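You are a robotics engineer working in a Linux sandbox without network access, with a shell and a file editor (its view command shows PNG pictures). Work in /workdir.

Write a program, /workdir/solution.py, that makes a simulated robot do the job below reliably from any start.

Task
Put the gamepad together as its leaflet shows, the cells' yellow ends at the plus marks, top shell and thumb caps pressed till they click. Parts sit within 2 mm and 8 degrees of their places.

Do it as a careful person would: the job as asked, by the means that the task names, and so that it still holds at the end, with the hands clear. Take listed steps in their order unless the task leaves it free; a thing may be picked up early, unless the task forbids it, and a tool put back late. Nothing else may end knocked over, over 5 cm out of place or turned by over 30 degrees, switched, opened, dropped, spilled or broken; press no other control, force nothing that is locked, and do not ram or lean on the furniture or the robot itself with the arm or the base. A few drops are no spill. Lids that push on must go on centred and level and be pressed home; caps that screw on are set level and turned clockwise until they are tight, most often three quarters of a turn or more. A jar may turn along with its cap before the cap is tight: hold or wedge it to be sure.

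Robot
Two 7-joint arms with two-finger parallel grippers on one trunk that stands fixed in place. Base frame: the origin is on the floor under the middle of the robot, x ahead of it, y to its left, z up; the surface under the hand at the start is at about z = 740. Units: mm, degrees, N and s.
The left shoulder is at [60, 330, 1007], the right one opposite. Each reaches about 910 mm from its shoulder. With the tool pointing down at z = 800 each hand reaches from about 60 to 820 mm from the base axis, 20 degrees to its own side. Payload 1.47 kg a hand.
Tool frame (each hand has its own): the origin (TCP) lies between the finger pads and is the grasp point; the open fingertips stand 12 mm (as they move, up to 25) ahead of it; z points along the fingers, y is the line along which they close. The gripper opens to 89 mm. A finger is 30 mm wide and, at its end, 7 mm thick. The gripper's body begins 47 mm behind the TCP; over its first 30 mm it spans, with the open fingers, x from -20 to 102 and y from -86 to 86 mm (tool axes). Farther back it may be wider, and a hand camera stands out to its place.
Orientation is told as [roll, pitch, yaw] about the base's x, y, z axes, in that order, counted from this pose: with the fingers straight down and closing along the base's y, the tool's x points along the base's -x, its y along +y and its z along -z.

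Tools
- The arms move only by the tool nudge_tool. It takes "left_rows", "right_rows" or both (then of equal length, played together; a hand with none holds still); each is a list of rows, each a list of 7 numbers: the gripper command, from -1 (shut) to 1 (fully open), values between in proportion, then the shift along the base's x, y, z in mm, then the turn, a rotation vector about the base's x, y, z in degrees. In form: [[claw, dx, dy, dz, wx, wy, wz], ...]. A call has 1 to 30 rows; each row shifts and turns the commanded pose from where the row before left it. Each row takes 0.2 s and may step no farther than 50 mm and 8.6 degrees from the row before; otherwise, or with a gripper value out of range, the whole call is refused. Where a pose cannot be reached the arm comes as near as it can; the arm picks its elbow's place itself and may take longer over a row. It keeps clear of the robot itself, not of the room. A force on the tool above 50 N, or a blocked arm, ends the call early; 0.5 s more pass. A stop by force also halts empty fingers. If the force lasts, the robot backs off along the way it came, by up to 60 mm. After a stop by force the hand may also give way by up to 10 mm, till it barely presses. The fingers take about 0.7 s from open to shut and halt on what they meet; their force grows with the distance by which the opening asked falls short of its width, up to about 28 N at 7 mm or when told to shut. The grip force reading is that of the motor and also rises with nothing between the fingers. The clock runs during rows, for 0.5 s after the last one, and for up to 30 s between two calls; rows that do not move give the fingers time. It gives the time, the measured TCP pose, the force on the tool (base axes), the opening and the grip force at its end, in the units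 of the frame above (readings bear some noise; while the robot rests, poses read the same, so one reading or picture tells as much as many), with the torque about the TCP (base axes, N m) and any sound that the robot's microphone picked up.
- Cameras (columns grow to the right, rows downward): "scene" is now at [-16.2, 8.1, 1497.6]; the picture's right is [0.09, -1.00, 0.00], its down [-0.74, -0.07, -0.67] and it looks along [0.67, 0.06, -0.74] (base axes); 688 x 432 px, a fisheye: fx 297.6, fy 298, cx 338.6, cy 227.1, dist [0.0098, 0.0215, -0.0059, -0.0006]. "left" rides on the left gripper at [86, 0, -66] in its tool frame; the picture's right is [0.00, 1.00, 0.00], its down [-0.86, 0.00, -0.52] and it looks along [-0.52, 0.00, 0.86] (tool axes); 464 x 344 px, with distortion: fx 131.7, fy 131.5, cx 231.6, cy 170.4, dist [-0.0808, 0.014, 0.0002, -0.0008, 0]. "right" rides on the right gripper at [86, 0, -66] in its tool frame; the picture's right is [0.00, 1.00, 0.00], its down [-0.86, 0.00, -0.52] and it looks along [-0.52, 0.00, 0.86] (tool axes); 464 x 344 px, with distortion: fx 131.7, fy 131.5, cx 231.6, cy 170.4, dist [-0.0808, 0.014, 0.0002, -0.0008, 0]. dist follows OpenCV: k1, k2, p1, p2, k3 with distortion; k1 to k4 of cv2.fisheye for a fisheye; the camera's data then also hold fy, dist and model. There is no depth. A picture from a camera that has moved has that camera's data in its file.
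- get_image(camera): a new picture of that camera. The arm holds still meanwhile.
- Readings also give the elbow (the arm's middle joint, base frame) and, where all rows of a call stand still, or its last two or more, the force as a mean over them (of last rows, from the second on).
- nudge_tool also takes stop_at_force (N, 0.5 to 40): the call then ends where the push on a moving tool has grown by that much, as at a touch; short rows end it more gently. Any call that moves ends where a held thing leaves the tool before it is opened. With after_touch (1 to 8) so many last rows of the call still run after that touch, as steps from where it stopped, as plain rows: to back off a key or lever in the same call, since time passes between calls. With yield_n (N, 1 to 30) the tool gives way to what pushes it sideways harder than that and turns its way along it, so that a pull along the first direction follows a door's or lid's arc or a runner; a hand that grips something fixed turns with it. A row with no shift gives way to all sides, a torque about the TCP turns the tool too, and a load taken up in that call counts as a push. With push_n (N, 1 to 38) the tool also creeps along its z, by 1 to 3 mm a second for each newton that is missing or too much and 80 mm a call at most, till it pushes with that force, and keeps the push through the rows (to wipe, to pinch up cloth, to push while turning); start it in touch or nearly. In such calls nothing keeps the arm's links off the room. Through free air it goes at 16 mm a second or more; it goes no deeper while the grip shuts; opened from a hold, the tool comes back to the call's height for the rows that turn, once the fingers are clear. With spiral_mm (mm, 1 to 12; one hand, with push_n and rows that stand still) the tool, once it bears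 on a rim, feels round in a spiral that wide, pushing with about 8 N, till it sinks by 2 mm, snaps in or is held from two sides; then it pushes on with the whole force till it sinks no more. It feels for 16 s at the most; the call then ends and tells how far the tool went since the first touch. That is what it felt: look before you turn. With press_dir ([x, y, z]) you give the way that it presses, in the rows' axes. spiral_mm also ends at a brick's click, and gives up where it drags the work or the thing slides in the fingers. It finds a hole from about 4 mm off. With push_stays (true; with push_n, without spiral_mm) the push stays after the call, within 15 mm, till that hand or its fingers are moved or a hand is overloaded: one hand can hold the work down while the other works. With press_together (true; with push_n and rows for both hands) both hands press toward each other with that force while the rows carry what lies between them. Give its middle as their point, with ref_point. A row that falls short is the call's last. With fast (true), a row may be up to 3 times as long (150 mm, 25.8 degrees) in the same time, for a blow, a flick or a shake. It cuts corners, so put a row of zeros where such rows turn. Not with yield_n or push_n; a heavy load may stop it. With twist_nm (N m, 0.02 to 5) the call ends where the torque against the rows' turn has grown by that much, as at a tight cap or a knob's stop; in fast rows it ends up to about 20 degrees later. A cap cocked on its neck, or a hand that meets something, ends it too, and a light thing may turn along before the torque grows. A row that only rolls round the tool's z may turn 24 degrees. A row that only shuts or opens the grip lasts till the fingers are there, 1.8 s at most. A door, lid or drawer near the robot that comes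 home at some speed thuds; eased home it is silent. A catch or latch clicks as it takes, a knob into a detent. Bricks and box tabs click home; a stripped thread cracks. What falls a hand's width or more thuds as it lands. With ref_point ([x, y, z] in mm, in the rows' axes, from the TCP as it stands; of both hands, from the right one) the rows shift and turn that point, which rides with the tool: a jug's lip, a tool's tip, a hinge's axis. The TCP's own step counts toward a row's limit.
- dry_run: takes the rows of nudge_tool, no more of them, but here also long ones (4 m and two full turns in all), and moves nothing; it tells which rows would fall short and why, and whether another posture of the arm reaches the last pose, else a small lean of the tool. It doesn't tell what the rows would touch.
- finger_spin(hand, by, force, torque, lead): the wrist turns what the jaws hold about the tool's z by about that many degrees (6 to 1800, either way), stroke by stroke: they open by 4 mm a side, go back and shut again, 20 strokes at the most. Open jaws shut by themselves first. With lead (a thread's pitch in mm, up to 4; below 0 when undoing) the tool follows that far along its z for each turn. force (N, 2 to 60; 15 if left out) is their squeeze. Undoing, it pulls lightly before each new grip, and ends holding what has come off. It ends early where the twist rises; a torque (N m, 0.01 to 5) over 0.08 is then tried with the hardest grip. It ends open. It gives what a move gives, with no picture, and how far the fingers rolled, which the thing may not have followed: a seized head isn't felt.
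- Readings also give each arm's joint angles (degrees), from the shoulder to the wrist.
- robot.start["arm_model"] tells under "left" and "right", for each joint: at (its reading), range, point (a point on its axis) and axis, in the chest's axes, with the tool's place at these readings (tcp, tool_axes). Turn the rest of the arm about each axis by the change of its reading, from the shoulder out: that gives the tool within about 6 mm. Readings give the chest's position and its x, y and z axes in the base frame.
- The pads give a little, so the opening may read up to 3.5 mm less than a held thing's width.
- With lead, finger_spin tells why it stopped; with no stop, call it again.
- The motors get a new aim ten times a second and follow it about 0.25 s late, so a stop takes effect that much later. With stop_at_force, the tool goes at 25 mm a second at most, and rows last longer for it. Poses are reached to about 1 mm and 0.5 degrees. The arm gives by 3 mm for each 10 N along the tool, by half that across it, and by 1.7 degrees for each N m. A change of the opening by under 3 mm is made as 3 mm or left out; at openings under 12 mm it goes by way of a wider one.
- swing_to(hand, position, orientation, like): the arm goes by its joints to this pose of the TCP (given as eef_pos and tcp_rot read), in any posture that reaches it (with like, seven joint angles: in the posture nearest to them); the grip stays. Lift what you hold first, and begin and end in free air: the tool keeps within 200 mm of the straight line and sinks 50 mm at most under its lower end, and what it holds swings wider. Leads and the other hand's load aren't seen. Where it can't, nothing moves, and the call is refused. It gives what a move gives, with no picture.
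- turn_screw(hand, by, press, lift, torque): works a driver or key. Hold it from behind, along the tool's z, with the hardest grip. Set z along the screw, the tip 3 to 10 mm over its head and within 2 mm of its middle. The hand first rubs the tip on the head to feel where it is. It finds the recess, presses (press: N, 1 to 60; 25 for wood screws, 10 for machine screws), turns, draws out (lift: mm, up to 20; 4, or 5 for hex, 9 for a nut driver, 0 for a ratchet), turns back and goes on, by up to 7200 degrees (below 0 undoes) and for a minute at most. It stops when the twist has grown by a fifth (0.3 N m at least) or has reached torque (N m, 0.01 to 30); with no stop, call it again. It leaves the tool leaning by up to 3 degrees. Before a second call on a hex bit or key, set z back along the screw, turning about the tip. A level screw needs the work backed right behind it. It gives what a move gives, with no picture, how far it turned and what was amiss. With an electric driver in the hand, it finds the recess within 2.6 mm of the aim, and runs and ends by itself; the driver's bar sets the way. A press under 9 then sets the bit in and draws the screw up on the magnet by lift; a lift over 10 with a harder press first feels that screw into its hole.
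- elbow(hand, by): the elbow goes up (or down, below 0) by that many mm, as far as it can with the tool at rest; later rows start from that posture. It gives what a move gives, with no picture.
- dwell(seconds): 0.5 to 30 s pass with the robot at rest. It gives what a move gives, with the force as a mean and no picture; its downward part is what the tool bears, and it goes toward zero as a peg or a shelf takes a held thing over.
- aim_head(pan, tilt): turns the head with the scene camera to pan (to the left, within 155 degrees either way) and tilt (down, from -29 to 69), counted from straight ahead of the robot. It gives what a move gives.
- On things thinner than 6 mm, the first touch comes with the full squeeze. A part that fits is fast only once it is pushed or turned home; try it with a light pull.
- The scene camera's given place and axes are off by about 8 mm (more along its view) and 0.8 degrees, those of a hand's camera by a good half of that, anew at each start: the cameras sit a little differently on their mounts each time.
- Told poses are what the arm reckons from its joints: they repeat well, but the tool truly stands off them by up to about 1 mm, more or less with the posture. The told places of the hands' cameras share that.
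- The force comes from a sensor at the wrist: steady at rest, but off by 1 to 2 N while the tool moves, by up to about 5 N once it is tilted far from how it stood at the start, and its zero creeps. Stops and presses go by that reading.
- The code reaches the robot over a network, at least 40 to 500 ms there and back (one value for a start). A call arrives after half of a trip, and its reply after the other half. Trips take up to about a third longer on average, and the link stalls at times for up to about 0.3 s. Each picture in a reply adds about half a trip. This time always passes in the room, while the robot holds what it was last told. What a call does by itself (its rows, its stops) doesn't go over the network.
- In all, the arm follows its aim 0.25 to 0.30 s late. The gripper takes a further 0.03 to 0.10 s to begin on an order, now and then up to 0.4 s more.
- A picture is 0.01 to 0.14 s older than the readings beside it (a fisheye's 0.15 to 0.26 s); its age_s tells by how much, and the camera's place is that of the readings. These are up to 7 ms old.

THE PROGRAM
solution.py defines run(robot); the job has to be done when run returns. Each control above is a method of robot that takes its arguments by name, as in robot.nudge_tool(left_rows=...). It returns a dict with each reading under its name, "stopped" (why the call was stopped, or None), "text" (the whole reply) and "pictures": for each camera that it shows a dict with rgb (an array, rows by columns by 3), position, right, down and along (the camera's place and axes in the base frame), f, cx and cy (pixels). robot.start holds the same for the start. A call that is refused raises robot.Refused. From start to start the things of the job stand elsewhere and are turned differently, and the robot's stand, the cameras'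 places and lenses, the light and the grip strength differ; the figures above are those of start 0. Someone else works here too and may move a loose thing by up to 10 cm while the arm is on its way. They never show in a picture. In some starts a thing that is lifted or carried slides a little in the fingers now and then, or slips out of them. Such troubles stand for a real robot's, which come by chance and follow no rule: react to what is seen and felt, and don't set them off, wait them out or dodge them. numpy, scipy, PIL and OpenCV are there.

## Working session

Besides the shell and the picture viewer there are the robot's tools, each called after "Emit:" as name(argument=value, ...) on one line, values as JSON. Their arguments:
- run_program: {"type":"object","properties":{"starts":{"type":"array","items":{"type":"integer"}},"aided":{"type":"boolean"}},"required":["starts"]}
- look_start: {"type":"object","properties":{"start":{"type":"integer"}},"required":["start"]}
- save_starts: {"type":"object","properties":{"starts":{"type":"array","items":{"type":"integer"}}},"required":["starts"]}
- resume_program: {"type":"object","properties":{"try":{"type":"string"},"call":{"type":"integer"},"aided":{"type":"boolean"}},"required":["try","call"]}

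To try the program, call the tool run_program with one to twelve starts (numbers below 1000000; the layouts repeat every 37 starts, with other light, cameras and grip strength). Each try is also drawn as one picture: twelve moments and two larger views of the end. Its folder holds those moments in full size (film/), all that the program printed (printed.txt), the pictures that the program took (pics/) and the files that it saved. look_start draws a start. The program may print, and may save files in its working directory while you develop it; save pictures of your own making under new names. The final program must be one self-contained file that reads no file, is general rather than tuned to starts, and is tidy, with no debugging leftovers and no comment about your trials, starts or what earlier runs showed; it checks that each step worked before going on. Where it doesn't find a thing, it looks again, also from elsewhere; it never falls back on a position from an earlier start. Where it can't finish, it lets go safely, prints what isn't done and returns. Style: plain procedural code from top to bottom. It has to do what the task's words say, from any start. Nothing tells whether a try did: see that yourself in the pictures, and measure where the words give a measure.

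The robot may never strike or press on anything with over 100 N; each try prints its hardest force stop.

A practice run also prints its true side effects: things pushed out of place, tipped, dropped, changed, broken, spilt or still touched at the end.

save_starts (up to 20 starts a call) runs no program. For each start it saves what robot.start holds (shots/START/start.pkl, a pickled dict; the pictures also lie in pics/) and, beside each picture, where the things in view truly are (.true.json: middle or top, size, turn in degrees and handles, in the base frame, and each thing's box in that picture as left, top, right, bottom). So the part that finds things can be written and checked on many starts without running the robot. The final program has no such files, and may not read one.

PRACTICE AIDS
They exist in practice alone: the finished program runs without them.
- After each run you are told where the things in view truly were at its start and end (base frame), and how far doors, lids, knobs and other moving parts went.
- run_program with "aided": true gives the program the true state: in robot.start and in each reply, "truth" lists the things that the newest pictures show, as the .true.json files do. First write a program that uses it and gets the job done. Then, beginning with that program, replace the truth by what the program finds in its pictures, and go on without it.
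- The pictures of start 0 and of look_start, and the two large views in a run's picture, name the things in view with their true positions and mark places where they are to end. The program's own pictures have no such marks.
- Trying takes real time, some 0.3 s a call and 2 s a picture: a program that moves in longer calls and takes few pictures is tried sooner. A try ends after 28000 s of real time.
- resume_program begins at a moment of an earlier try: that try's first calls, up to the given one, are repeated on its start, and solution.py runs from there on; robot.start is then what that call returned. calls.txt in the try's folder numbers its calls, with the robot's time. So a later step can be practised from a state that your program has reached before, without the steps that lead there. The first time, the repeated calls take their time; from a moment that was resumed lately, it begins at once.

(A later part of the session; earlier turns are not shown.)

```bash
cd /workdir && cat src/10_geom.py src/25_parts.py src/40_motion.py
```

```text
"""Puts the gamepad together.

The hand cameras find each part by matching a drawn model of it to the picture. The part is lowered
into its seat by touch, looked at, and felt or pressed home with the shut fingertips.
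"""
from types import SimpleNamespace

import cv2
import numpy as np
from scipy.spatial.transform import Rotation


# ---------------------------------------------------------------- poses

def frame(at=(0, 0, 0), yaw=0.0, turn=(0, 0, 0)):
    """A 4 x 4 pose: turned by yaw about z, then by a rotation vector, then shifted."""
    pose = np.eye(4)
    pose[:3, :3] = (Rotation.from_rotvec(turn, degrees=True)
                    * Rotation.from_euler("z", yaw, degrees=True)).as_matrix()
    pose[:3, 3] = at
    return pose


def carry(pose, points):
    return np.asarray(points, float) @ pose[:3, :3].T + pose[:3, 3]


def inv(pose):
    return np.linalg.inv(pose)


def turn_of(pose):
    return Rotation.from_matrix(pose[:3, :3]).as_rotvec(degrees=True)


def yaw_of(pose):
    return np.degrees(np.arctan2(pose[1, 0], pose[0, 0]))


def tilt_of(pose):
    return np.degrees(np.arccos(np.clip(pose[2, 2], -1, 1)))


def wrap(angle, period=360.0):
    return (angle + period / 2) % period - period / 2


def norm(vector):
    return float(np.linalg.norm(vector))


# ---------------------------------------------------------------- shapes
# A face is (loops, colour); its first loop runs anticlockwise seen from outside.

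def circle(x, y, radius, start=0.0, end=360.0):
    steps = max(3, round(abs(end - start) / 360 * np.clip(2.2 * radius + 6, 10, 32)))
    angles = np.radians(np.linspace(start, end, steps + 1))[:-1 if end - start == 360 else None]
    return np.c_[x + radius * np.cos(angles), y + radius * np.sin(angles)]


def oblong(x, y, half_x, half_y, cut=0.0):
    """A rectangle, with its far right corner cut off if asked."""
    corner = [(half_x, half_y - cut), (half_x - cut, half_y)] if cut else [(half_x, half_y)]
    return np.array([(-half_x, -half_y), (half_x, -half_y), *corner, (-half_x, half_y)]) + (x, y)


def grown(outline, by):
    edges = np.roll(outline, -1, 0) - outline
    after = edges[:, ::-1] * (1, -1) / np.linalg.norm(edges, axis=1, keepdims=True)
    before = np.roll(after, 1, 0)
    return outline + by * (before + after) / (1 + (before * after).sum(1, keepdims=True))


def raised(outline, z):
    return np.c_[outline, np.full(len(outline), z)]


def flat(outline, z, colour, holes=()):
    return [([raised(loop, z) for loop in (outline, *holes)], colour)]


def swept(outline, profile, colour):
    """Walls that follow an outline; the profile lists (growth, z), up the outside first."""
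    faces = []
    for (grow0, z0), (grow1, z1) in zip(profile, profile[1:]):
        low, high = grown(outline, grow0), grown(outline, grow1)
        if z0 == z1:
            faces += flat(low, z0, colour, [high])
            continue
        low, high = raised(low, z0), raised(high, z1)
        faces += [([np.array([low[i - 1], low[i], high[i], high[i - 1]])], colour)
                  for i in range(len(low))]
    return faces


def solid(outline, profile, colour, top=None):
    under = [([raised(grown(outline, profile[0][0]), profile[0][1])[::-1]], colour)]
    lid = flat(grown(outline, profile[-1][0]), profile[-1][1], top or colour)
    return under + swept(outline, profile, colour) + lid


def block(outline, z0, z1, colour, top=None):
    return solid(outline, [(0, z0), (0, z1)], colour, top)


def moved(faces, pose):
    return [([carry(pose, loop) for loop in loops], colour) for loops, colour in faces]


def mesh(faces):
    """Pack faces for drawing. Long edges are split, as the lens bends them."""
    points, spans, normals, count = [], [], [], 0
    for loops, _ in faces:
        normal = np.cross(loops[0], np.roll(loops[0], -1, 0)).sum(0)
        normals.append(normal / norm(normal))
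        spans.append([])
        for loop in loops:
            for a, b in zip(loop, np.roll(loop, -1, 0)):
                pieces = int(norm(b - a) // 9) + 1
                points += [a + (b - a) * i / pieces for i in range(pieces)]
            spans[-1].append((count, len(points)))
            count = len(points)
    return dict(points=np.array(points), spans=spans, normals=np.array(normals),
                first=np.array([span[0][0] for span in spans]),
                colours=np.array([colour for _, colour in faces], np.float32),
                polished=np.array([colour in (CHROME, BRASS) for _, colour in faces]))




# ---------------------------------------------------------------- the parts and their places

TABLE, TRAY, PLATE = 740.0, 744.0, 748.0


def kind(faces, level=TRAY, period=360, width=0.0, hold=(0, 0, 0), jaws=(0, 180), pitch=0.0, back=0.0,
         slides=(0,), give=2.0, lowest=0.0, entry=4.0, play=0.8, proud=2.4, snap=0.0, least=0.42):
    """What a kind of part looks like and how it is handled.

    level: the height at which it lies. period: the turn after which it looks the same (0: round).
    width, hold, jaws: the opening on it, the fingertips' middle and the hand's yaws, in its own frame.
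    pitch, back: the hand leans forward so far and stands so far back, to keep clear of what is beside it.
    slides, give: how far the grip may lie along it, and higher up on it, where the arm's reach is short.
    lowest: how low the fingertips may go beside its seat. entry: how deep it goes into its seat.
    play: its room there. proud: how high it may stand before it is pressed. snap: the force that it clicks at.
    least: the lowest score at which it counts as recognised; shiny things score less.
    """
    shape = mesh(faces)
    return dict(mesh=shape, height=shape["points"][:, 2].max(), radius=np.hypot(*shape["points"][:, :2].T).max(),
                level=level, period=period, width=width, hold=hold, jaws=jaws, pitch=pitch, back=back,
                slides=slides, give=give, lowest=lowest, entry=entry, play=play, proud=proud, snap=snap, least=least)


KINDS = {
    "fixture": kind(fixture_faces(), PLATE),
    "lower shell": kind(lower_shell_faces(), PLATE, least=0.3),
    "speaker": kind(speaker_faces(), period=0, width=18, hold=(0, 2, 1.2), jaws=(90, 270), lowest=9.4),
    "motor": kind(motor_faces(), width=20, hold=(0, 0, 6.5), lowest=12.6, entry=6, least=0.25),
    "cell": kind(cell_faces(), width=10.4, hold=(0, 0, 1.7), pitch=15, back=7, entry=8),
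    "board": kind(board_faces(), 752, width=49.5, hold=(0, 0, -3.5), slides=(0, -10, 10, -19, 19),
                  give=3, lowest=12.6, entry=5.6, least=0.15),
    "stick module": kind(stick_faces(), width=16, hold=(0, 1.35, 5.5)),
    "direction pad": kind(direction_pad_faces(), period=90, width=22.5, hold=(0, 0, 7)),
    "menu strip": kind(menu_strip_faces(), period=180, width=6, hold=(0, 0, 7)),
    "button pad": kind(button_pad_faces(), width=20, hold=(0, 0, 8), jaws=(45, 135, 225, 315)),
    "top shell": kind(top_shell_faces(), TABLE, width=59, hold=(0, 15, 7), slides=(0, -10, 10), give=10,
                      entry=26, proud=3.8, snap=22),
    "thumb cap": kind(thumb_cap_faces(), period=0, width=18, hold=(0, 0, 7), entry=7.5, play=0.45,
                      proud=4, snap=18),
}
FINGER = mesh(finger_faces())

# The leaflet's steps: name, kind, what it goes on, and where on that.
STEPS = (
    ("speaker", "speaker", "lower shell", (0, 1.7, FLOOR)),
    ("left motor", "motor", "lower shell", (-57.5, -26.45, FLOOR)),
    ("right motor", "motor", "lower shell", (57.5, -26.45, FLOOR)),
    ("left cell", "cell", "lower shell", (-27.4, 24.6, FLOOR)),
    ("right cell", "cell", "lower shell", (26.6, 24.6, FLOOR)),
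    ("board", "board", "lower shell", (0, 15.6, POSTS)),
    ("left stick", "stick module", "board", (-19, -11.25, BOARD_TOP)),
    ("right stick", "stick module", "board", (19, -11.25, BOARD_TOP)),
    ("direction pad", "direction pad", "board", (-49, 8, BOARD_TOP)),
    ("menu strip", "menu strip", "board", (0, 15.9, BOARD_TOP)),
    ("button pad", "button pad", "board", (49, 8, BOARD_TOP)),
    ("top shell", "top shell", "lower shell", (0, 0, RIM)),
    ("left cap", "thumb cap", "left stick", (-1.0, 0, 16.4)),
    ("right cap", "thumb cap", "right stick", (-1.0, 0, 16.4)),
)


def new_thing(name, pose):
    return dict(KINDS[name], kind=name, pose=pose, hand=None, pivot=frame((0, 0, KINDS[name]["height"] / 2)))


# ---------------------------------------------------------------- moving the hands
# A hand's pose here has z up when the fingers point down; they close along its y, its camera is at -x.

SIDE = {"left": 1, "right": -1}
FULL_STRETCH = 646.0


def order(rig, control, **arguments):
    reply = getattr(rig.robot, control)(**arguments)
    if "left_eef_pos" in reply:
        rig.reading = reply
    for line in reply["text"].splitlines():
        if line.startswith("heard"):
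            rig.clicked = (rig.clicked or "snap" in line or "click" in line) and "pop" not in line
    return reply


def hand_pose(rig, hand):
    pose = frame(np.subtract(rig.reading[hand + "_eef_pos"], (0, 0, rig.zero[hand])))
    pose[:3, :3] = Rotation.from_euler("xyz", rig.reading[hand + "_tcp_rot"], degrees=True).as_matrix()
    return pose


def opening(rig, hand):
    return rig.reading[hand + "_grip_width"]


def tip_drop(width):
    """How far the fingertips stand ahead of the TCP at this opening."""
    return float(np.interp(width, (0, 10, 18, 24, 35, 55, 70, 88.5), (24.4, 25.1, 25.3, 25, 24.5, 22.1, 18.7, 12.4)))


def tip_corners(width):
    return np.array([(x, side * (width / 2 + y), -tip_drop(width))
                     for x in (-14, 14) for y in (0, 7) for side in (-1, 1)])


def from_shoulder(hand, point):
    return np.asarray(point[:3], float) - (60, 330 * SIDE[hand], 1007)


def bearing(hand, point):
    offset = from_shoulder(hand, point)
    return np.degrees(np.arctan2(offset[1], offset[0]))


def stretch(hand, pose):
    """How far the arm has to stretch, from the shoulder to the wrist, for this pose."""
    wrist = from_shoulder(hand, pose[:3, 3] + 246.7 * pose[:3, 2])
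    along = wrist @ pose[:3, 2]
    return np.hypot(along, norm(wrist - along * pose[:3, 2]) - 76)


def lean_and_yaw(pose):
    axis = np.cross((0, 0, 1), pose[:3, 2])
    lean = axis / max(norm(axis), 1e-9) * tilt_of(pose)
    return lean, yaw_of(frame(turn=-lean) @ pose)


def twist(hand, pose):
    """The wrist's turn from its middle. It can't pass 180 degrees, where the camera faces the shoulder."""
    return wrap(lean_and_yaw(pose)[1] - bearing(hand, pose[:3, 3]) - 180)


def reachable(hand, pose):
    return stretch(hand, pose) <= FULL_STRETCH and abs(twist(hand, pose)) <= 155


def within_reach(hand, pose):
    """The pose, leant back about the TCP as far as the arm needs."""
    outward = np.radians(bearing(hand, pose[:3, 3]))
    for lean in range(0, 26):
        leant = frame(turn=lean * np.array([np.sin(outward), -np.cos(outward), 0])) @ pose
        leant[:3, 3] = pose[:3, 3]
        if stretch(hand, leant) <= FULL_STRETCH - 2:
            break
    return leant


def shifted(pose, x=0.0, y=0.0, z=0.0):
    return frame((x, y, z)) @ pose


def send(rig, hand, rows, **options):
    """Play rows of shifts and turns. Gives the robot's reason if it stopped early."""
    rows = [[rig.claw[hand], *map(float, row)] for row in rows]
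    for first in range(0, len(rows), 30):
        reply = order(rig, "nudge_tool", **{hand + "_rows": rows[first:first + 30]}, **options)
        if reply["stopped"]:
            return reply["stopped"]
    return None


def move(rig, hand, *goals, step=45.0, **options):
    """Go through these poses in straight lines. Gives the robot's reason if it stopped early."""
    rows, last = [], rig.aim[hand]
    for goal in goals:
        ends = [np.r_[pose[:3, 3], lean_and_yaw(pose)[0], bearing(hand, pose[:3, 3]) + 180 + twist(hand, pose)]
                for pose in (last, goal)]
        change = ends[1] - ends[0]
        count = int(max(norm(change[:3]) / step, norm(change[3:]) / 8)) + 1
        for share in np.arange(1, count + 1) / count:
            now = ends[0] + share * change
            pose = frame(now[:3], now[6], now[3:6])
            rows.append([*(pose[:3, 3] - last[:3, 3]), *turn_of(pose @ inv(last))])
            last = pose
    stopped = send(rig, hand, rows + [[0] * 6] * (not options), **options)
    # The joints come to rest in small steps round their aim, so one reading only partly corrects it.
    miss = inv(last) @ hand_pose(rig, hand)
    share = 1.0 if stopped or norm(miss[:3, 3]) > 2.5 else 0.25
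    rig.aim[hand] = last @ frame(share * miss[:3, 3], turn=share * turn_of(miss))
    return stopped


def rise(rig, hand, height):
    """The hand's aim, raised to at least this height."""
    return shifted(rig.aim[hand], z=max(height - rig.aim[hand][2, 3], 0))


def push(rig, hand, force, shifts):
    """Press along the fingers while the hand makes these level shifts."""
    send(rig, hand, [[*shift, 0, 0, 0, 0] for shift in shifts], push_n=force)
    rig.aim[hand] = shifted(rig.aim[hand], *np.sum(shifts, 0), hand_pose(rig, hand)[2, 3] - rig.aim[hand][2, 3])


def set_claw(rig, hand, width):
    rig.claw[hand] = float(np.clip(width / 44.5 - 1, -1, 1))


def grip(rig, hand, width):
    set_claw(rig, hand, width)
    send(rig, hand, [[0] * 6])
    return opening(rig, hand)


def swing(rig, hand, pose):
    """Go to an upright pose by the joints, ending with the elbow up."""
    turn, heading = twist(hand, pose) * SIDE[hand], bearing(hand, pose[:3, 3]) * SIDE[hand]
    try:
        order(rig, "swing_to", hand=hand, position=pose[:3, 3].tolist(), orientation=[0, 0, yaw_of(pose)],
              like=[float(-heading), 15, 0, 105, 0, 65, float(turn)])
        rig.aim[hand] = hand_pose(rig, hand)
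    except rig.robot.Refused:
        move(rig, hand, pose)


def park(rig, hand):
    move(rig, hand, rise(rig, hand, 880), frame((430, 340 * SIDE[hand], 900), 90 * SIDE[hand]))


def take_turn(rig, hand):
    """Let this hand work, with the other one out of its way."""
    if rig.working not in (hand, None):
        park(rig, rig.working)
    rig.working = hand
```

```bash
cd /workdir && cat src/50_sight.py src/60_find.py src/35_search.py
```

```text
# ---------------------------------------------------------------- looking with the hand cameras

def camera_pose(picture):
    pose = frame(picture["position"])
    pose[:3, :3] = Rotation.from_matrix(np.c_[picture["right"], picture["down"], picture["along"]]).as_matrix()
    return pose


def look(rig, hand):
    picture = order(rig, "get_image", camera=hand)["pictures"][hand]
    width = opening(rig, hand)
    fingers = [dict(mesh=FINGER, hand=hand, pose=frame(yaw=yaw) @ frame((0, width / 2, -tip_drop(width))))
               for yaw in (0, 180)]
    return dict(hand=hand, image=balanced(picture["rgb"]), tool=hand_pose(rig, hand),
                camera=rig.camera[hand], fingers=fingers)


def viewpoint(rig, hand, point, yaw, height, back=0.0):
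    """The hand's pose that puts its camera this high over the point and this far back from it."""
    pose = frame(point, yaw) @ frame((-back, 0, height) - rig.camera[hand]["mount"][:3, 3])
    return within_reach(hand, shifted(pose, z=max(skyline(rig) + 32 - pose[2, 3], 0)))


def skyline(rig):
    """The height of the tallest thing that the hands pass over."""
    return max([TRAY + 25] + [thing["pose"][2, 3] + thing["height"] for thing in rig.built.values()])


def travel(rig, hand, goal, hanging=26.0, step=45.0):
    """Go up, across and down, with whatever hangs under the TCP clear of the things."""
    safe = skyline(rig) + hanging + 6
    return move(rig, hand, rise(rig, hand, safe), shifted(goal, z=max(safe - goal[2, 3], 0)), goal, step=step)


def scenery(rig, subject):
    """The parts already in place that may show near the subject."""
    return [thing for thing in rig.built.values() if thing is not subject and (
        subject["hand"] or norm(thing["pose"][:3, 3] - subject["pose"][:3, 3]) < 130)]


def level(pose):
    return frame(pose[:3, 3], lean_and_yaw(pose)[1])


def follow(rig, views, host, held=()):
    """Measure anew where a part of the assembly is; the rest of it goes along."""
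    before = host["pose"] = level(host["pose"])
    agreement = fit(views, [(host, (1.5, 1.5, 0.1, 0.12, 0.12, 1))], [*scenery(rig, host), *held])
    change = level(shifted(host["pose"], z=before[2, 3] - host["pose"][2, 3])) @ inv(before)
    host["pose"] = before
    for thing in rig.built.values():
        thing["pose"] = change @ thing["pose"]
    return agreement


def calibrate(rig, hand):
    """Find where the camera truly sits, from views of the lower shell and a touch on its fixture.

    Gives the views, or None if they don't agree.
    """
    lower, fixture = rig.built["lower shell"], rig.built["fixture"]
    views = []
    take_turn(rig, hand)
    set_claw(rig, hand, 89)
    for yaw, back in ((-90, 15), (180, 70), (180, 5), (90, 75), (90, 15)):
        travel(rig, hand, viewpoint(rig, hand, lower["pose"][:3, 3], yaw * SIDE[hand], 135, back))
        views.append(look(rig, hand))
    loose = (20, 20, 0, 0.3, 0.3, 10)
    mount = rig.camera[hand]["mount"]
    if fit(views, [(lower, loose), (fixture, loose)], scales=(4, 2), mount=(6, 6, 8, 1, 1, 1)) < 0.5:
        rig.camera[hand]["mount"] = mount
        return None
    spot = frame(carry(fixture["pose"], (0, -42, tip_drop(0))), 90 * SIDE[hand])
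    set_claw(rig, hand, 0)
    travel(rig, hand, shifted(spot, z=6))
    if move(rig, hand, shifted(spot, z=-10), step=1.2, stop_at_force=3):
        push(rig, hand, 3, np.zeros((6, 2)))
        error = hand_pose(rig, hand)[2, 3] - spot[2, 3]
        rig.zero[hand] += error
        rig.aim[hand] = hand_pose(rig, hand)
        for view in views:
            view["tool"] = shifted(view["tool"], z=-error)
    move(rig, hand, shifted(spot, z=45))
    loose = (2, 2, 0, 0.3, 0.3, 2)
    fit(views, [(lower, loose), (fixture, loose)], mount=(3, 3, 3, 1, 1, 1))
    for thing in (lower, fixture):
        thing["pose"] = level(thing["pose"])
    return views


# ---------------------------------------------------------------- finding the parts

SURVEY = [(640, side * y, TABLE) for side in (-1, 1) for y in (220, 90, -40)]
BENCH = [(x, side * y) for side in (1, -1) for x in (500, 700) for y in (310, 180, 50)]


def nearer_hand(point):
    return "left" if point[1] > 0 else "right"


def look_down(rig, hand, point, height, back):
    take_turn(rig, hand)
    set_claw(rig, hand, 89)
    travel(rig, hand, viewpoint(rig, hand, point, 90 * SIDE[hand], height, back))
    return look(rig, hand)


def may_lie_at(rig, kind, points):
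    """Loose parts lie round the fixture, and not where one of their kind is built in."""
    allowed = np.ones(points.shape[:-1], bool)
    for thing in rig.built.values():
        across, along, _ = np.moveaxis(carry(inv(thing["pose"]), points), -1, 0)
        if thing["kind"] == "fixture":
            allowed &= (abs(across) < 345) & (along > -220) & (along < 280)
        if thing["kind"] == kind:
            allowed &= np.hypot(across, along) > thing["radius"] + 4
    return allowed


def locate(rig, kind, near=None):
    """Find a loose thing: near this point or where the survey shows it, else round about, else anywhere.

    Gives the thing and a fresh view from straight above it, or (None, None).
    """
    def seen(views, height):
        return search(views, kind, height, lambda points: may_lie_at(rig, kind, points))

    radius, usual = KINDS[kind]["radius"], KINDS[kind]["level"]
    if near is None:
        guess = seen(rig.survey, usual)
        near = guess["pose"][:3, 3] if guess else (620, 0, usual)
    around = [(near[0] + x, near[1] + y) for x, y in ((0, 0), (0, 110), (0, -110), (-110, 0), (110, 0))]
    bench = sorted(BENCH, key=lambda spot: spot[1] * near[1] < 0)
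    for spot, close in [(near, True)] + [((*spot, usual), False) for spot in around + bench]:
        for _ in range(3):
            view = look_down(rig, nearer_hand(spot), spot, (120 if close else 180) + 0.7 * radius, 12 + radius / 3)
            thing = seen([view], spot[2])
            if thing is None:
                break
            if close and norm(thing["pose"][:3, 3] - spot) < 25:
                if thing["score"] >= thing["least"]:
                    return thing, view
                break
            spot, close = thing["pose"][:3, 3], True
    return None, None


def plus_end(views, shell, place):
    """The turn that brings the yellow end of a cell at this place to its gold plus mark."""
    blueness = [np.mean([tints(from_above(view, carry(shell["pose"], (place[0] + end, 37, FLOOR)), 2, 1.0)[0])[..., 1]
                         for view in views]) for end in (18.9, -18.9)]
    return 180 * int(np.argmin(blueness))


def set_up(rig):
    """Survey the bench, find the lower shell and calibrate both hands on it. Gives the views of it."""
    for hand in SIDE:
        swing(rig, hand, frame((430, 340 * SIDE[hand], 920), 90 * SIDE[hand]))
    rig.survey = [look_down(rig, "right" if number < 3 else "left", spot, 215, 0)
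                  for number, spot in enumerate(SURVEY)]
    for _ in range(2):
        rig.built.clear()
        shell, _ = locate(rig, "lower shell")
        if shell is None:
            break
        rig.built.update({"lower shell": shell, "fixture": new_thing("fixture", shell["pose"].copy())})
        if calibrate(rig, "right"):
            views = calibrate(rig, "left")
            if views:
                return views
    rig.built.clear()
    return None
# ---------------------------------------------------------------- finding a thing in a picture

def tints(rgb):
    """Colour as two ratios and a weaker brightness, so that shade matters little."""
    red, green, blue = np.moveaxis(np.log(rgb + np.float32(0.08)), -1, 0)
    return np.dstack([red - green, blue - (red + green) / 2, (red + green + blue) / 5])


def from_above(view, middle, half, cell):
    """The picture laid onto a level plane round this point, with x along its columns and y along its rows."""
    steps = np.arange(-half, half + 1) * cell
    ground = np.dstack([*np.meshgrid(steps, steps), np.zeros((len(steps),) * 2)]) + middle
    eye = view["tool"] @ view["camera"]["mount"]
    pixels = np.float32(project(view["camera"], carry(inv(eye), ground)))
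    blur = 0.4 * cell * view["camera"]["lens"][0, 0] / (eye[2, 3] - middle[2])
    image = cv2.GaussianBlur(view["image"][:CLEAR_ROWS], (0, 0), blur)
    inside = ((pixels > 0) & (pixels < image.shape[1::-1])).all(2)
    return cv2.remap(image, pixels, None, cv2.INTER_LINEAR, borderMode=cv2.BORDER_REPLICATE), inside, ground


def top_view(thing, cell):
    """The thing's colours and height, seen from straight above."""
    shape, half = thing["mesh"], int(thing["radius"] / cell) + 4
    canvas = np.zeros((FINE * (2 * half + 1),) * 2 + (4,), np.float32)
    pixels = np.int32(np.round(16 * ((shape["points"][:, :2] / cell + half + 0.5) * FINE - 0.5)))
    heights = np.maximum.reduceat(shape["points"][:, 2], shape["first"])
    for face in np.argsort(heights):
        if shape["normals"][face, 2] > 0.05:
            cv2.fillPoly(canvas, [pixels[a:b] for a, b in shape["spans"][face]],
                         (*shape["colours"][face].tolist(), heights[face]), shift=4)
    return canvas


def candidates(view, thing, level, allowed):
    """Scores and poses at which the thing's top view explains the picture better than a plain ground."""
    cell = max(thing["radius"] / 16, 2.0)
    canvas = top_view(thing, cell)
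    height = canvas[..., 3][canvas[..., 3] > 0].mean()
    canvas[..., 3] = canvas[..., 3] > 0
    eye = (view["tool"] @ view["camera"]["mount"])[:3, 3]
    sweep = eye[2] - level
    image, inside, ground = from_above(view, (*eye[:2], level + height), int((sweep + thing["radius"]) / cell), cell)
    image = tints(image)
    image = np.dstack([image, (image ** 2).sum(2)])
    yaws, scores = np.arange(0, thing["period"] or 1, 10), []
    for yaw in yaws:
        turn = cv2.getRotationMatrix2D(((len(canvas) - 1) / 2,) * 2, -float(yaw), 1)
        turned = cv2.GaussianBlur(shrunk(cv2.warpAffine(canvas, turn, canvas.shape[:2]), FINE), (0, 0), 0.6)
        colour, cover = tints(turned[..., :3] / (turned[..., 3:] + 1e-4)), turned[..., 3] ** 2
        ring = np.float32(cv2.dilate(cover, np.ones((5, 5))) > 0.5) * (cover < 0.05)
        cover, ring = cover / cover.sum(), ring / ring.sum()
        within, around = (cv2.filter2D(image, -1, weights) for weights in (cover, ring))
        plain, mean = around[..., :3], np.tensordot(cover, colour, 2)
        power = within[..., 3] + (cover * (colour ** 2).sum(2)).sum()
        miss = power - 2 * sum(cv2.filter2D(image[..., i], -1, cover * colour[..., i]) for i in range(3))
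        contrast = power - 2 * (plain * (within[..., :3] + mean - plain)).sum(2)
        clutter = around[..., 3] - (plain ** 2).sum(2)
        scores.append((1 - (miss + 0.5 * clutter) / (contrast + 0.5 * clutter + 0.01)) * inside)
    scores = np.array(scores) * allowed(ground) * (np.linalg.norm(ground[..., :2] - eye[:2], axis=2) < sweep)
    found = []
    while len(found) < 8 and scores.max() > 0.35:
        turn, row, column = np.unravel_index(scores.argmax(), scores.shape)
        found.append((scores.max(), frame((*ground[row, column, :2], level), yaws[turn])))
        near = np.linalg.norm(ground - ground[row, column], axis=2) < 4 + thing["radius"]
        alike = np.abs(wrap(yaws - yaws[turn], thing["period"] or 360)) < 50
        scores[:, near] *= 0.95 * ~alike[:, None]
    return found


def likeness(view, thing, others=()):
    """How well the thing's colours match the picture where it is taken to be, from 0 to 1."""
    box = window(view, [thing], 1)
    if box is None:
        return 0.0
    colour, _, owner = draw(view, [thing, *others, *view["fingers"]], box)
    shade = 0.55 + 0.45 * openness(view, thing)
    colour[owner == 0] *= shade
    model = tints(softened(shrunk(colour, FINE), view, 1))
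    image = tints(view["image"][box[1]:box[3], box[0]:box[2]])
    cover = shrunk(np.float32(owner == 0), FINE) > 0.5
    ring = (cv2.dilate(np.uint8(cover), np.ones((7, 7))) > 0) & ~cover
    if cover.sum() < 20:
        return 0.0
    plain = np.median(image[ring], 0)
    model, image = model[cover] - plain, image[cover] - plain
    return float(1 - ((model - image) ** 2).mean() / ((model ** 2).mean() + (image ** 2).mean() + 0.03))


def judge(views, thing, spreads, others=(), scales=(2, 1)):
    """Fit the thing to the pictures and score it by its edges and, in the last picture, by its colours."""
    spreads = (*spreads[:5], spreads[5] * bool(thing["period"]))
    agreement = fit(views, [(thing, spreads)], others, scales)
    thing["score"] = agreement * max(likeness(views[-1], thing, others), 0) ** 2
    return thing["score"] / thing["least"]


def search(views, kind, level, allowed):
    """The likeliest thing of this kind in these pictures, or None if nothing comes near."""
    found = [(score, new_thing(kind, pose), view) for view in views
             for score, pose in candidates(view, KINDS[kind], level, allowed)]
    found = sorted(found, key=lambda one: -one[0])[:6 + 2 * len(views)]
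    scales = (4, 2, 1) if KINDS[kind]["radius"] > 40 else (2, 1)
    things = [thing for _, thing, view in found if judge([view], thing, (6, 6, 0, 0, 0, 12), (), scales) > 0.6]
    return max(things, key=lambda thing: thing["score"], default=None)
```

```bash
cd /workdir && cat src/30_vision.py && cat dev/hooks.py dev/res.py dev/sm.py dev/lib.py dev/tm.py build.py
```

```text
# ---------------------------------------------------------------- drawing and fitting
# A body is a dict: mesh, pose, hand (None, or the hand in whose frame the pose is) and
# pivot (the frame, within the body, along and about whose axes a fit moves it).
# A view is a dict: hand, image, tool (pose), camera (lens, mount and blur, shared by views).

FINE = 3            # drawn points per pixel, each way
CLEAR_ROWS = 228    # rows below this one show the gripper's links and body
PATCH = 8


def new_camera(picture, mount):
    lens = np.array([[picture["f"], 0, picture["cx"]], [0, picture["fy"], picture["cy"]], [0, 0, 1]])
    dist = np.array(picture["dist"], float)
    height, width = picture["rgb"].shape[:2]
    grid = np.dstack(np.meshgrid(np.arange(width), np.arange(height))).astype(np.float32)
    rays = cv2.undistortPointsIter(grid.reshape(-1, 1, 2), lens, dist, None, None, (1, 30, 0))
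    rays = cv2.resize(rays.reshape(height, width, 2), None, fx=FINE, fy=FINE)
    return dict(lens=lens, dist=dist, mount=mount, blur=0.8, width=width,
                ray_x=rays[..., 0].copy(), ray_y=rays[..., 1].copy())


def project(camera, points):
    """Pixels of points given in the camera's frame."""
    k1, k2, p1, p2, k3 = camera["dist"]
    depth = np.maximum(points[..., 2], 1.0)
    x, y = points[..., 0] / depth, points[..., 1] / depth
    r2 = np.minimum(x * x + y * y, 9.0)
    scale = 1 + r2 * (k1 + r2 * (k2 + r2 * k3))
    bent = np.stack([x * scale + 2 * p1 * x * y + p2 * (r2 + 2 * x * x),
                     y * scale + 2 * p2 * x * y + p1 * (r2 + 2 * y * y)], -1)
    return bent * np.diag(camera["lens"])[:2] + camera["lens"][:2, 2]


def balanced(rgb):
    """Scale the colours so that the bench's pale surfaces read about 1."""
    pixels = rgb[:CLEAR_ROWS:3, ::3].reshape(-1, 3).astype(np.float32)
    level = pixels.min(1)
    pale = pixels[(level >= np.percentile(level, 80)) & (level <= np.percentile(level, 95))]
    return rgb.astype(np.float32) / np.maximum(np.median(pale, 0), 1)


def seen_pose(view, body):
    """The body's pose in the camera's frame."""
    in_tool = body["pose"] if body["hand"] else inv(view["tool"]) @ body["pose"]
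    return inv(view["camera"]["mount"]) @ in_tool


def openness(view, body):
    """1 for a body in the open, 0 for one close under the hand."""
    return float(np.interp(norm(carry(view["camera"]["mount"], seen_pose(view, body)[:3, 3])), (65, 85), (0, 1)))


def window(view, bodies, scale):
    """The part of the picture that holds these bodies, as left, top, right, bottom."""
    points = np.vstack([carry(seen_pose(view, body), body["mesh"]["points"]) for body in bodies])
    pixels = project(view["camera"], points[points[:, 2] > 10])
    if not len(pixels):
        return None
    low = np.maximum(pixels.min(0) - 8 * scale, 0) // scale * scale
    high = np.minimum(pixels.max(0) + 8 * scale, (view["camera"]["width"], CLEAR_ROWS)) // scale * scale
    return (*low.astype(int), *high.astype(int)) if (high - low).min() >= PATCH * scale else None


def draw(view, bodies, box):
    """Colour, nearness (1 / depth) and body number of every drawn point in the box."""
    left, top, right, bottom = (FINE * edge for edge in box)
    camera = view["camera"]
    ray_x, ray_y = camera["ray_x"][top:bottom, left:right], camera["ray_y"][top:bottom, left:right]
    near = np.zeros(ray_x.shape, np.float32)
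    face_at = np.zeros(ray_x.shape, np.int32)
    colours, owners = [np.zeros((1, 3), np.float32)], [[-1]]
    for number, body in enumerate(bodies):
        shape, pose = body["mesh"], seen_pose(view, body)
        points, normals = carry(pose, shape["points"]), shape["normals"] @ pose[:3, :3].T
        offsets = (normals * points[shape["first"]]).sum(1)
        pixels = np.clip((project(camera, points) + 0.5) * FINE - 0.5 - (left, top), -9999, 9999)
        low = np.maximum(np.minimum.reduceat(pixels, shape["first"]), 0).astype(int)
        high = np.minimum(np.maximum.reduceat(pixels, shape["first"]) + 2, near.shape[::-1]).astype(int)
        ahead = np.maximum.reduceat(points[:, 2], shape["first"]) > 15
        shown = (offsets < -0.5) & (high > low).all(1) & ahead
        pixels, base = np.round(pixels * 16).astype(np.int32), sum(map(len, colours))
        for face in np.flatnonzero(shown):
            (x0, y0), (x1, y1) = low[face], high[face]
            mask = np.zeros((y1 - y0, x1 - x0), np.uint8)
            corner = np.int32((16 * x0, 16 * y0))
            cv2.fillPoly(mask, [pixels[a:b] - corner for a, b in shape["spans"][face]], 1, shift=4)
            a, b, c = (normals[face] / offsets[face]).tolist()
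            here = a * ray_x[y0:y1, x0:x1] + b * ray_y[y0:y1, x0:x1] + c
            mask = (here > near[y0:y1, x0:x1]) & mask.view(bool)
            np.copyto(near[y0:y1, x0:x1], here, where=mask)
            np.copyto(face_at[y0:y1, x0:x1], base + face, where=mask)
        up = normals @ (view["tool"] @ camera["mount"])[2, :3]
        # Close under the hand, polished metal mirrors the dark gripper.
        sheen = 0.27 + 0.73 * openness(view, body)
        colours.append(shape["colours"] * np.float32((0.6 + 0.4 * up) * sheen ** shape["polished"])[:, None])
        owners.append([number] * len(up))
    colours = np.vstack(colours)
    bare = view["image"][box[1]:box[3], box[0]:box[2]][face_at[1::FINE, 1::FINE] == 0]
    colours[0] = np.median(bare, 0) if len(bare) else 1
    return colours[face_at], near, np.concatenate(owners)[face_at]


def softened(image, view, scale):
    sigma = view["camera"]["blur"] if scale == 1 else 0.8
    return cv2.GaussianBlur(image, (0, 0), sigma).reshape(*image.shape[:2], -1)


def shrunk(image, by):
    return cv2.resize(image, (image.shape[1] // by, image.shape[0] // by), interpolation=cv2.INTER_AREA)


def slopes(view, bodies, box, scale, drawing, motions):
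    """How the drawn picture changes with each motion: (body number or None for the camera, axis)."""
    colour, near, owner = drawing
    camera, step = view["camera"], FINE * scale
    result = np.zeros((near.shape[0] // step, near.shape[1] // step, 3, len(motions)), np.float32)
    for across, (down, right) in enumerate(((0, 1), (1, 0))):
        jump = colour[down:, right:] - colour[:len(near) - down, :near.shape[1] - right]
        rows, cols = np.nonzero(jump[..., 1])
        jump = jump[rows, cols]
        later = near[rows + down, cols + right] > near[rows, cols]
        rows, cols = rows + down * later, cols + right * later
        at = (rows + FINE * box[1], cols + FINE * box[0])
        points = np.c_[camera["ray_x"][at], camera["ray_y"][at], np.ones(len(rows))] / near[rows, cols, None]
        start, flow = project(camera, points)[:, across], np.zeros((len(rows), len(motions)), np.float32)
        pull = np.stack([project(camera, points + 0.1 * axis)[:, across] - start for axis in np.eye(3)], 1) / 0.1
        for column, (number, axis) in enumerate(motions):
            pose = np.eye(4) if number is None else seen_pose(view, bodies[number]) @ bodies[number]["pivot"]
            along = pose[:3, axis % 3]
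            shift = along if axis < 3 else np.radians(np.cross(along, points - pose[:3, 3]))
            flow[:, column] = (pull * shift).sum(1) * (-1 if number is None else owner[rows, cols] == number)
        change = jump[:, :, None] * flow[:, None, :] * (-1 / (step * scale))
        np.add.at(result, (rows // step, cols // step), change)
    return softened(result.reshape(*result.shape[:2], -1), view, scale).reshape(result.shape)


def patches(image, keep=None):
    cut = np.lib.stride_tricks.sliding_window_view(image, (PATCH, PATCH), (0, 1))[::PATCH // 2, ::PATCH // 2]
    return cut if keep is None else cut[keep].reshape(-1, *cut.shape[2:-2], PATCH * PATCH)


def compare(view, bodies, subjects, motions, scale):
    """Set the drawing against the picture, patch by patch, each with a gain and offset of its own.

    Gives the normal equations for the motions, and how well the subjects' edges agree (0 to 1).
    """
    box = window(view, bodies[:subjects], scale)
    nothing = np.zeros((len(motions),) * 2), np.zeros(len(motions)), 0.0
    if box is None:
        return nothing
    drawing = draw(view, bodies, box)
    model = softened(shrunk(drawing[0], FINE * scale), view, scale)
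    image = view["image"][box[1]:box[3], box[0]:box[2]]
    if scale > 1:
        image = softened(shrunk(image, scale), view, scale)
    slope = slopes(view, bodies, box, scale, drawing, motions)
    cover = shrunk(np.float32((drawing[2] >= 0) & (drawing[2] < subjects)), FINE * scale)
    keep = ((patches(np.abs(slope).max((2, 3)))[..., 2:-2, 2:-2].max((2, 3)) > 0.004 / scale)
            & (patches(cover).mean((2, 3)) > 0.1))
    if keep.sum() < 3:
        return nothing
    model, image, slope = patches(model, keep), patches(image, keep), patches(slope, keep)
    expected = np.clip(image.mean((1, 2)) / model.mean((1, 2)), 0.4, 1.5)[:, None, None]
    model, image, slope = (part - part.mean(-1, keepdims=True) for part in (model, image, slope))
    stiffness = 0.05
    power = (model * model).sum(-1, keepdims=True) + stiffness
    gain = ((model * image).sum(-1, keepdims=True) + stiffness * expected) / power
    gain = np.maximum(gain, 0.15)
    miss = image - gain * model
    slope = gain[..., None] * (slope - model[:, :, None] * ((slope @ model[..., None]) / power[..., None]))
    weight = 1 / (0.02 ** 2 + (miss * miss).mean((1, 2))) / 60
    slope = np.moveaxis(slope, 2, 1).reshape(len(weight), len(motions), -1)
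    normal = np.tensordot(weight, slope @ slope.transpose(0, 2, 1), 1)
    force = weight @ (slope @ miss.reshape(len(weight), -1, 1))[..., 0]
    strength = (model * model).sum((1, 2))
    match = (model * image).sum((1, 2)) / np.sqrt(strength * ((image * image).sum((1, 2)) + 0.1 * strength + 1e-6))
    return normal, force, float(np.average(match, weights=np.sqrt(strength) + 1e-6))


def fit(views, loose, scenery=(), scales=(2, 1), mount=None):
    """Move the loose bodies, given as (body, six spreads in mm and degrees), onto the pictures.

    With mount (six spreads), the camera's place on the hand is fitted too.
    Gives the agreement, from 0 to 1.
    """
    bodies = [body for body, _ in loose] + list(scenery)
    spreads = [(number, spread) for number, (_, spread) in enumerate(loose)] + [(None, mount or ())]
    motions = [(number, axis) for number, spread in spreads for axis in np.flatnonzero(spread)]
    prior = np.diag([1 / value ** 2 for _, spread in spreads for value in spread if value])
    travelled, agreement = np.zeros(len(motions)), 0.0
    for scale in scales:
        for _ in range(8):
            parts = [compare(view, bodies + view["fingers"], len(loose), motions, scale) for view in views]
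            normal, force, agreement = (sum(values) for values in zip(*parts))
            step = np.linalg.solve(normal + prior, force - prior @ travelled)
            travelled += step
            for number, _ in spreads:
                change = np.zeros(6)
                for value, (owner, axis) in zip(step, motions):
                    change[axis] += value * (owner == number)
                change = frame(change[:3], turn=change[3:])
                if number is None:
                    views[0]["camera"]["mount"] = views[0]["camera"]["mount"] @ change
                else:
                    body = bodies[number]
                    body["pose"] = body["pose"] @ body["pivot"] @ change @ inv(body["pivot"])
            if np.abs(step).max() < 0.06 * scale ** 2:
                break
    return agreement / len(views)




# ================= dev hooks
import pickle, time as _time
np.set_printoptions(precision=2, suppress=True, linewidth=200)
_N=[0];_T0=_time.time();_LOG=open('log.txt','w');_QUIET=[0]
def note(*a): print(*a,file=_LOG,flush=True)
def P(pose): return f"[{pose[0,3]:.1f} {pose[1,3]:.1f} {pose[2,3]:.1f} | {lean_and_yaw(pose)[0][0]:.1f} {lean_and_yaw(pose)[0][1]:.1f} {lean_and_yaw(pose)[1]:.1f}]"
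def _pv(v): return dict(hand=v['hand'],pic=v['n'],tool=v['tool'],mount=v['camera']['mount'].copy(),width=v['width'])
_fit=fit
def fit(views,loose,scenery=(),scales=(2,1),mount=None):
    k=dict(scales=scales,mount=mount)
    if _QUIET[0]: return _fit(views,loose,scenery,**k)
    b0=[b['pose'].copy() for b,_ in loose]
    pk=lambda b:dict(kind=b.get('kind'),pose=b['pose'].copy(),hand=b['hand'],pivot=b['pivot'].copy())
    rec=dict(views=[_pv(v) for v in views],loose=[(pk(b),s) for b,s in loose],scenery=[pk(b) for b in scenery],k=k)
    a=_fit(views,loose,scenery,**k);_N[0]+=1
    pickle.dump(rec,open(f'fit{_N[0]:03d}.pkl','wb'))
    note(f"   fit{_N[0]:03d} {a:.2f}",*[f"{b.get('kind')}{' held' if b['hand'] else ''} {P(b['pose'])} d{np.r_[(inv(p@b['pivot'])@b['pose']@b['pivot'])[:3,3],turn_of(inv(p@b['pivot'])@b['pose']@b['pivot'])].round(1).tolist()}" for (b,_),p in zip(loose,b0)])
    return a
_judge=judge
def judge(views,thing,*a,**k):
    r=_judge(views,thing,*a,**k)
    if not _QUIET[0]: note(f'      JUDGE {r:.2f}')
    return r
_search=search
def search(views,kind,level,allowed):
    _QUIET[0]=1;t=_search(views,kind,level,allowed);_QUIET[0]=0
    note('   SEARCH',kind,[v['n'] for v in views],*([P(t['pose']),round(t['score']/t['least'],2)] if t else ['none']));return t
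_look=look
def look(rig,hand):
    v=_look(rig,hand);v['n']=_CALLS[0];v['width']=opening(rig,hand);v['truth']=_LAST.get('truth')
    pickle.dump(dict(pic=_LAST['pic'],truth=v['truth'],view=_pv(v)),open(f'pic{_CALLS[0]:03d}.pkl','wb'));return v
_order=order;_LAST={};_CALLS=[0]
def order(rig,control,**k):
    r=_order(rig,control,**k);_CALLS[0]+=1
    if control=='get_image':
        _LAST['pic']=r['pictures'][k['camera']];_LAST['truth']=r.get('truth');return r
    h='left' if 'left_rows' in k or k.get('hand')=='left' else 'right'
    opt={a:b for a,b in k.items() if 'rows' not in a};heard=[l for l in r.get('text','').split('\n') if l.startswith('heard')]
    rows=k.get(h+'_rows',[])
    if (opt and control=='nudge_tool') or r.get('stopped') or heard or (len(rows)==1 and not any(rows[0][1:])):
        note(f"  c{_CALLS[0]} {P(hand_pose(rig,h))} F{r[h+'_wrist_force']} w{opening(rig,h)}",opt or '',*heard,(r.get('stopped') or '').replace('the force on the tool changed by as much as was asked; the commanded pose now lies on the row\'s line, as far along as the tool got','touch')[:200])
    return r
def dump(rig):
    pickle.dump(dict(claw=rig.claw,aim=rig.aim,zero=rig.zero,working=rig.working,survey=[_pv(v) for v in rig.survey],mount={h:c['mount'] for h,c in rig.camera.items()},built={n:(b['kind'],b['pose']) for n,b in rig.built.items()}),open(f'state{_CALLS[0]:03d}.pkl','wb'))
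_put_in=put_in
def put_in(rig,kind,host,place):
    name=[n for n,*_ in STEPS if n not in rig.built][0]
    note('STEP',name,'call',_CALLS[0],'t',rig.reading['time_s'],'real',round(_time.time()-_T0));dump(rig)
    r=_put_in(rig,kind,host,place)
    if r is None: note('FAILED',name)
    return r
def restore(robot,run,call):
    import glob
    run=glob.glob(f'/workdir/runs/{run}*')[0]
    s=pickle.load(open(f'{run}/state{call:03d}.pkl','rb'));_CALLS[0]=call
    rig=SimpleNamespace(robot=robot,reading=robot.start,claw=s['claw'],camera={},built={},aim=s['aim'],zero=s['zero'],working=s['working'],clicked=False,survey=[])
    for v in s['survey']:
        p=pickle.load(open(f"{run}/pic{v['pic']:03d}.pkl",'rb'))['pic'];h=v['hand']
        if h not in rig.camera: rig.camera[h]=new_camera(p,s['mount'][h])
        rig.survey.append(dict(hand=h,image=balanced(p['rgb']),tool=v['tool'],camera=rig.camera[h],fingers=[],n=v['pic'],width=v['width']))
    for n,(k,pose) in s['built'].items(): rig.built[n]=new_thing(k,pose)
    return rig
def go_on(rig,count=99):
    for name,kind,host,place in [s for s in STEPS if s[0] not in rig.built][:count]:
        part=put_in(rig,kind,rig.built[host],frame(place))
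        if part is None: break
        rig.built[name]=part
    look_down(rig,rig.working,rig.built['lower shell']['pose'][:3,3],170)
# usage: sm.py runprefix  - one line per step that was not plain
import sys,glob,re
for run in [r for a in sys.argv[1:] for r in sorted(glob.glob(f'/workdir/runs/{a}*'))]:
    print('==',run.split('/')[-1]);t=open(run+'/log.txt').read()
    plain=[]
    for blk in t.split('STEP ')[1:]:
        L=blk.split('\n');name,call=re.match(r'(.*) call (\d+)',L[0]).groups();o=[]
        for l in L[1:]:
            l=l.strip()
            if l.startswith('TOUCH'): o.append('t'+l.split()[-2])
            elif l.startswith('PROBE'): o.append('p'+l.split()[1])
            elif l.startswith(('AGAIN','FAILED','LOST','NOTE')): o.append(re.sub(r'\s+',' ',l).replace('.0,',',').replace('.0]',']'))
            elif l.startswith('SEATED False'): o.append('X')
            elif 'left the tool' in l: o.append('DROP'+l.split(' F[')[0].split('|')[0])
            elif 'heard' in l: o.append(l.split('heard:')[1].split()[0].upper())
            elif 'stopped' in l and 'touch' not in l: o.append('STOP('+l.split('hand):')[-1][:50]+')')
        if len(o)==2 and o[0][0]=='t' and o[1][0]=='p': plain.append(f'{o[0][1:]}/{o[1][1:]}')
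        else: print(f' {name} c{call}:',' '.join(o)[:600])
    print(' plain',*plain)
import sys,glob,os,pickle,time
for _f in sorted(glob.glob('/workdir/src/*.py')): exec(compile(open(_f).read(),_f,'exec'))
np.set_printoptions(precision=2, suppress=True, linewidth=200)
def load(f): return pickle.load(open(f,'rb'))
def P(pose): return f"[{pose[0,3]:.2f} {pose[1,3]:.2f} {pose[2,3]:.2f} | {lean_and_yaw(pose)[0][0]:.2f} {lean_and_yaw(pose)[0][1]:.2f} {lean_and_yaw(pose)[1]:.2f}]"
_C={}
def mkview(v,cams=None,run=None):
    if isinstance(v['pic'],int):
        d=load(f"{run}/pic{v['pic']:03d}.pkl");v=dict(v,pic=d['pic'],truth=d['truth'],n=v['pic'])
    h=v['hand'];w=v['width']
    if h not in _C: _C[h]=new_camera(v['pic'],v['mount'])
    cam=dict(_C[h],mount=v['mount'].copy()) if cams is None else cams.setdefault(h,dict(_C[h],mount=v['mount'].copy()))
    return dict(hand=h,image=balanced(v['pic']['rgb']),tool=v['tool'],camera=cam,fingers=fingers_at(h,w),width=w,pic=v['pic'],truth=v.get('truth'),n=v.get('n'))
def fingers_at(h,w): return [dict(mesh=FINGER,hand=h,pose=frame(yaw=y)@frame((0,w/2,-tip_drop(w)))) for y in(0,180)]
def mkthing(b): return dict(new_thing(b['kind'],b['pose'].copy()),hand=b['hand'],pivot=b['pivot'])
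def loadfit(f):
    r=load(f);cams={}
    return [mkview(v,cams,os.path.dirname(f)) for v in r['views']],[(mkthing(b),s) for b,s in r['loose']],[mkthing(b) for b in r['scenery'] if b['kind']],r['k']
def overlay(view,bodies,n=1):
    box=window(view,bodies[:n],1)
    if box is None: return []
    col,near,own=draw(view,bodies+view['fingers'],box)
    im=cv2.resize(view['image'][box[1]:box[3],box[0]:box[2]],None,fx=3,fy=3,interpolation=cv2.INTER_CUBIC)
    g=lambda x:(255*np.clip(x/1.25,0,1)**.65).astype('u1')[...,::-1].copy()
    e=np.zeros(own.shape,bool);e[:,1:]|=np.abs(col[:,1:,1]-col[:,:-1,1])>.03;e[1:]|=np.abs(col[1:,:,1]-col[:-1,:,1])>.03
    a=g(im);b=a.copy();b[e]=(b[e]*.4+np.array([255,0,255])*.6)
    return [a[::-1,::-1],b[::-1,::-1]]
def tile(ims,nc,w,h):
    T=[]
    for im in ims:
        s=min(w/im.shape[1],h/im.shape[0]);im=cv2.resize(im,None,fx=s,fy=s,interpolation=cv2.INTER_AREA if s<1 else cv2.INTER_CUBIC)
        t=np.zeros((h,w,3),'u1');t[:im.shape[0],:im.shape[1]]=im[:h,:w];T.append(t)
    while len(T)%nc:T.append(T[0]*0)
    return np.vstack([np.hstack(T[i:i+nc]) for i in range(0,len(T),nc)])
# pick fits of a kind against truth: nadir only, oblique only, both with loose z
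from lib import *
import lib
NAMES={'speaker':'speaker','motor':'rumble motor','cell':'battery cell','board':'gamepad board','stick module':'plug-in stick module','direction pad':'direction pad','menu strip':'menu key strip','button pad':'button pad','top shell':'top shell','thumb cap':'red thumb cap'}
kd=sys.argv[1];A=[];ims=[]
for run in [r for a in sys.argv[2:] for r in sorted(glob.glob(f'/workdir/runs/{a}*'))]:
    lib._C.clear();seen=[]
    for f in sorted(glob.glob(run+'/fit*.pkl')):
        r=load(f);b,sp=r['loose'][0]
        if b['kind']!=kd or b['hand'] or len(r['views'])!=2 or sp[2]==1: continue
        V,L,S,k=loadfit(f);t=min([t for t in V[0]['truth'] if t['name']==NAMES[kd]],key=lambda t:norm(t['centre'][:2]-b['pose'][:2,3]))
        if t['centre'] in seen or t['foot_top_z'][0]>KINDS[kd]['level']+2 or t['tilt']>2: continue
        seen.append(t['centre']);row=[];p0=frame((*t['centre'][:2],t['foot_top_z'][0]),t['yaw'])
        for views,z in ((V[:1],0),(V[1:],0),(V,4)):
            th=new_thing(kd,p0.copy());j=judge(views,th,(3,3,z,0,0,8));e=inv(level(V[1]['tool']))[:3,:3]@(th['pose'][:3,3]-p0[:3,3])
            row+=[*e[:2+bool(z)],wrap(yaw_of(th['pose'])-t['yaw']),j]
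        A.append(row)
A=np.array(A);print(kd,len(A),'nadir dx dy dyaw j | oblique dx dy dyaw j | both dx dy dz dyaw j');print(' mean',A.mean(0).round(1));print(' min ',A.min(0).round(1));
import sys,glob
parts=[f for f in sorted(glob.glob('/workdir/src/*.py'))]+['/workdir/dev/'+a+'.py' for a in sys.argv[1:]]
open('/workdir/solution.py','w').write(''.join(open(f).read() for f in parts))
import py_compile;py_compile.compile('/workdir/solution.py',doraise=True)
```

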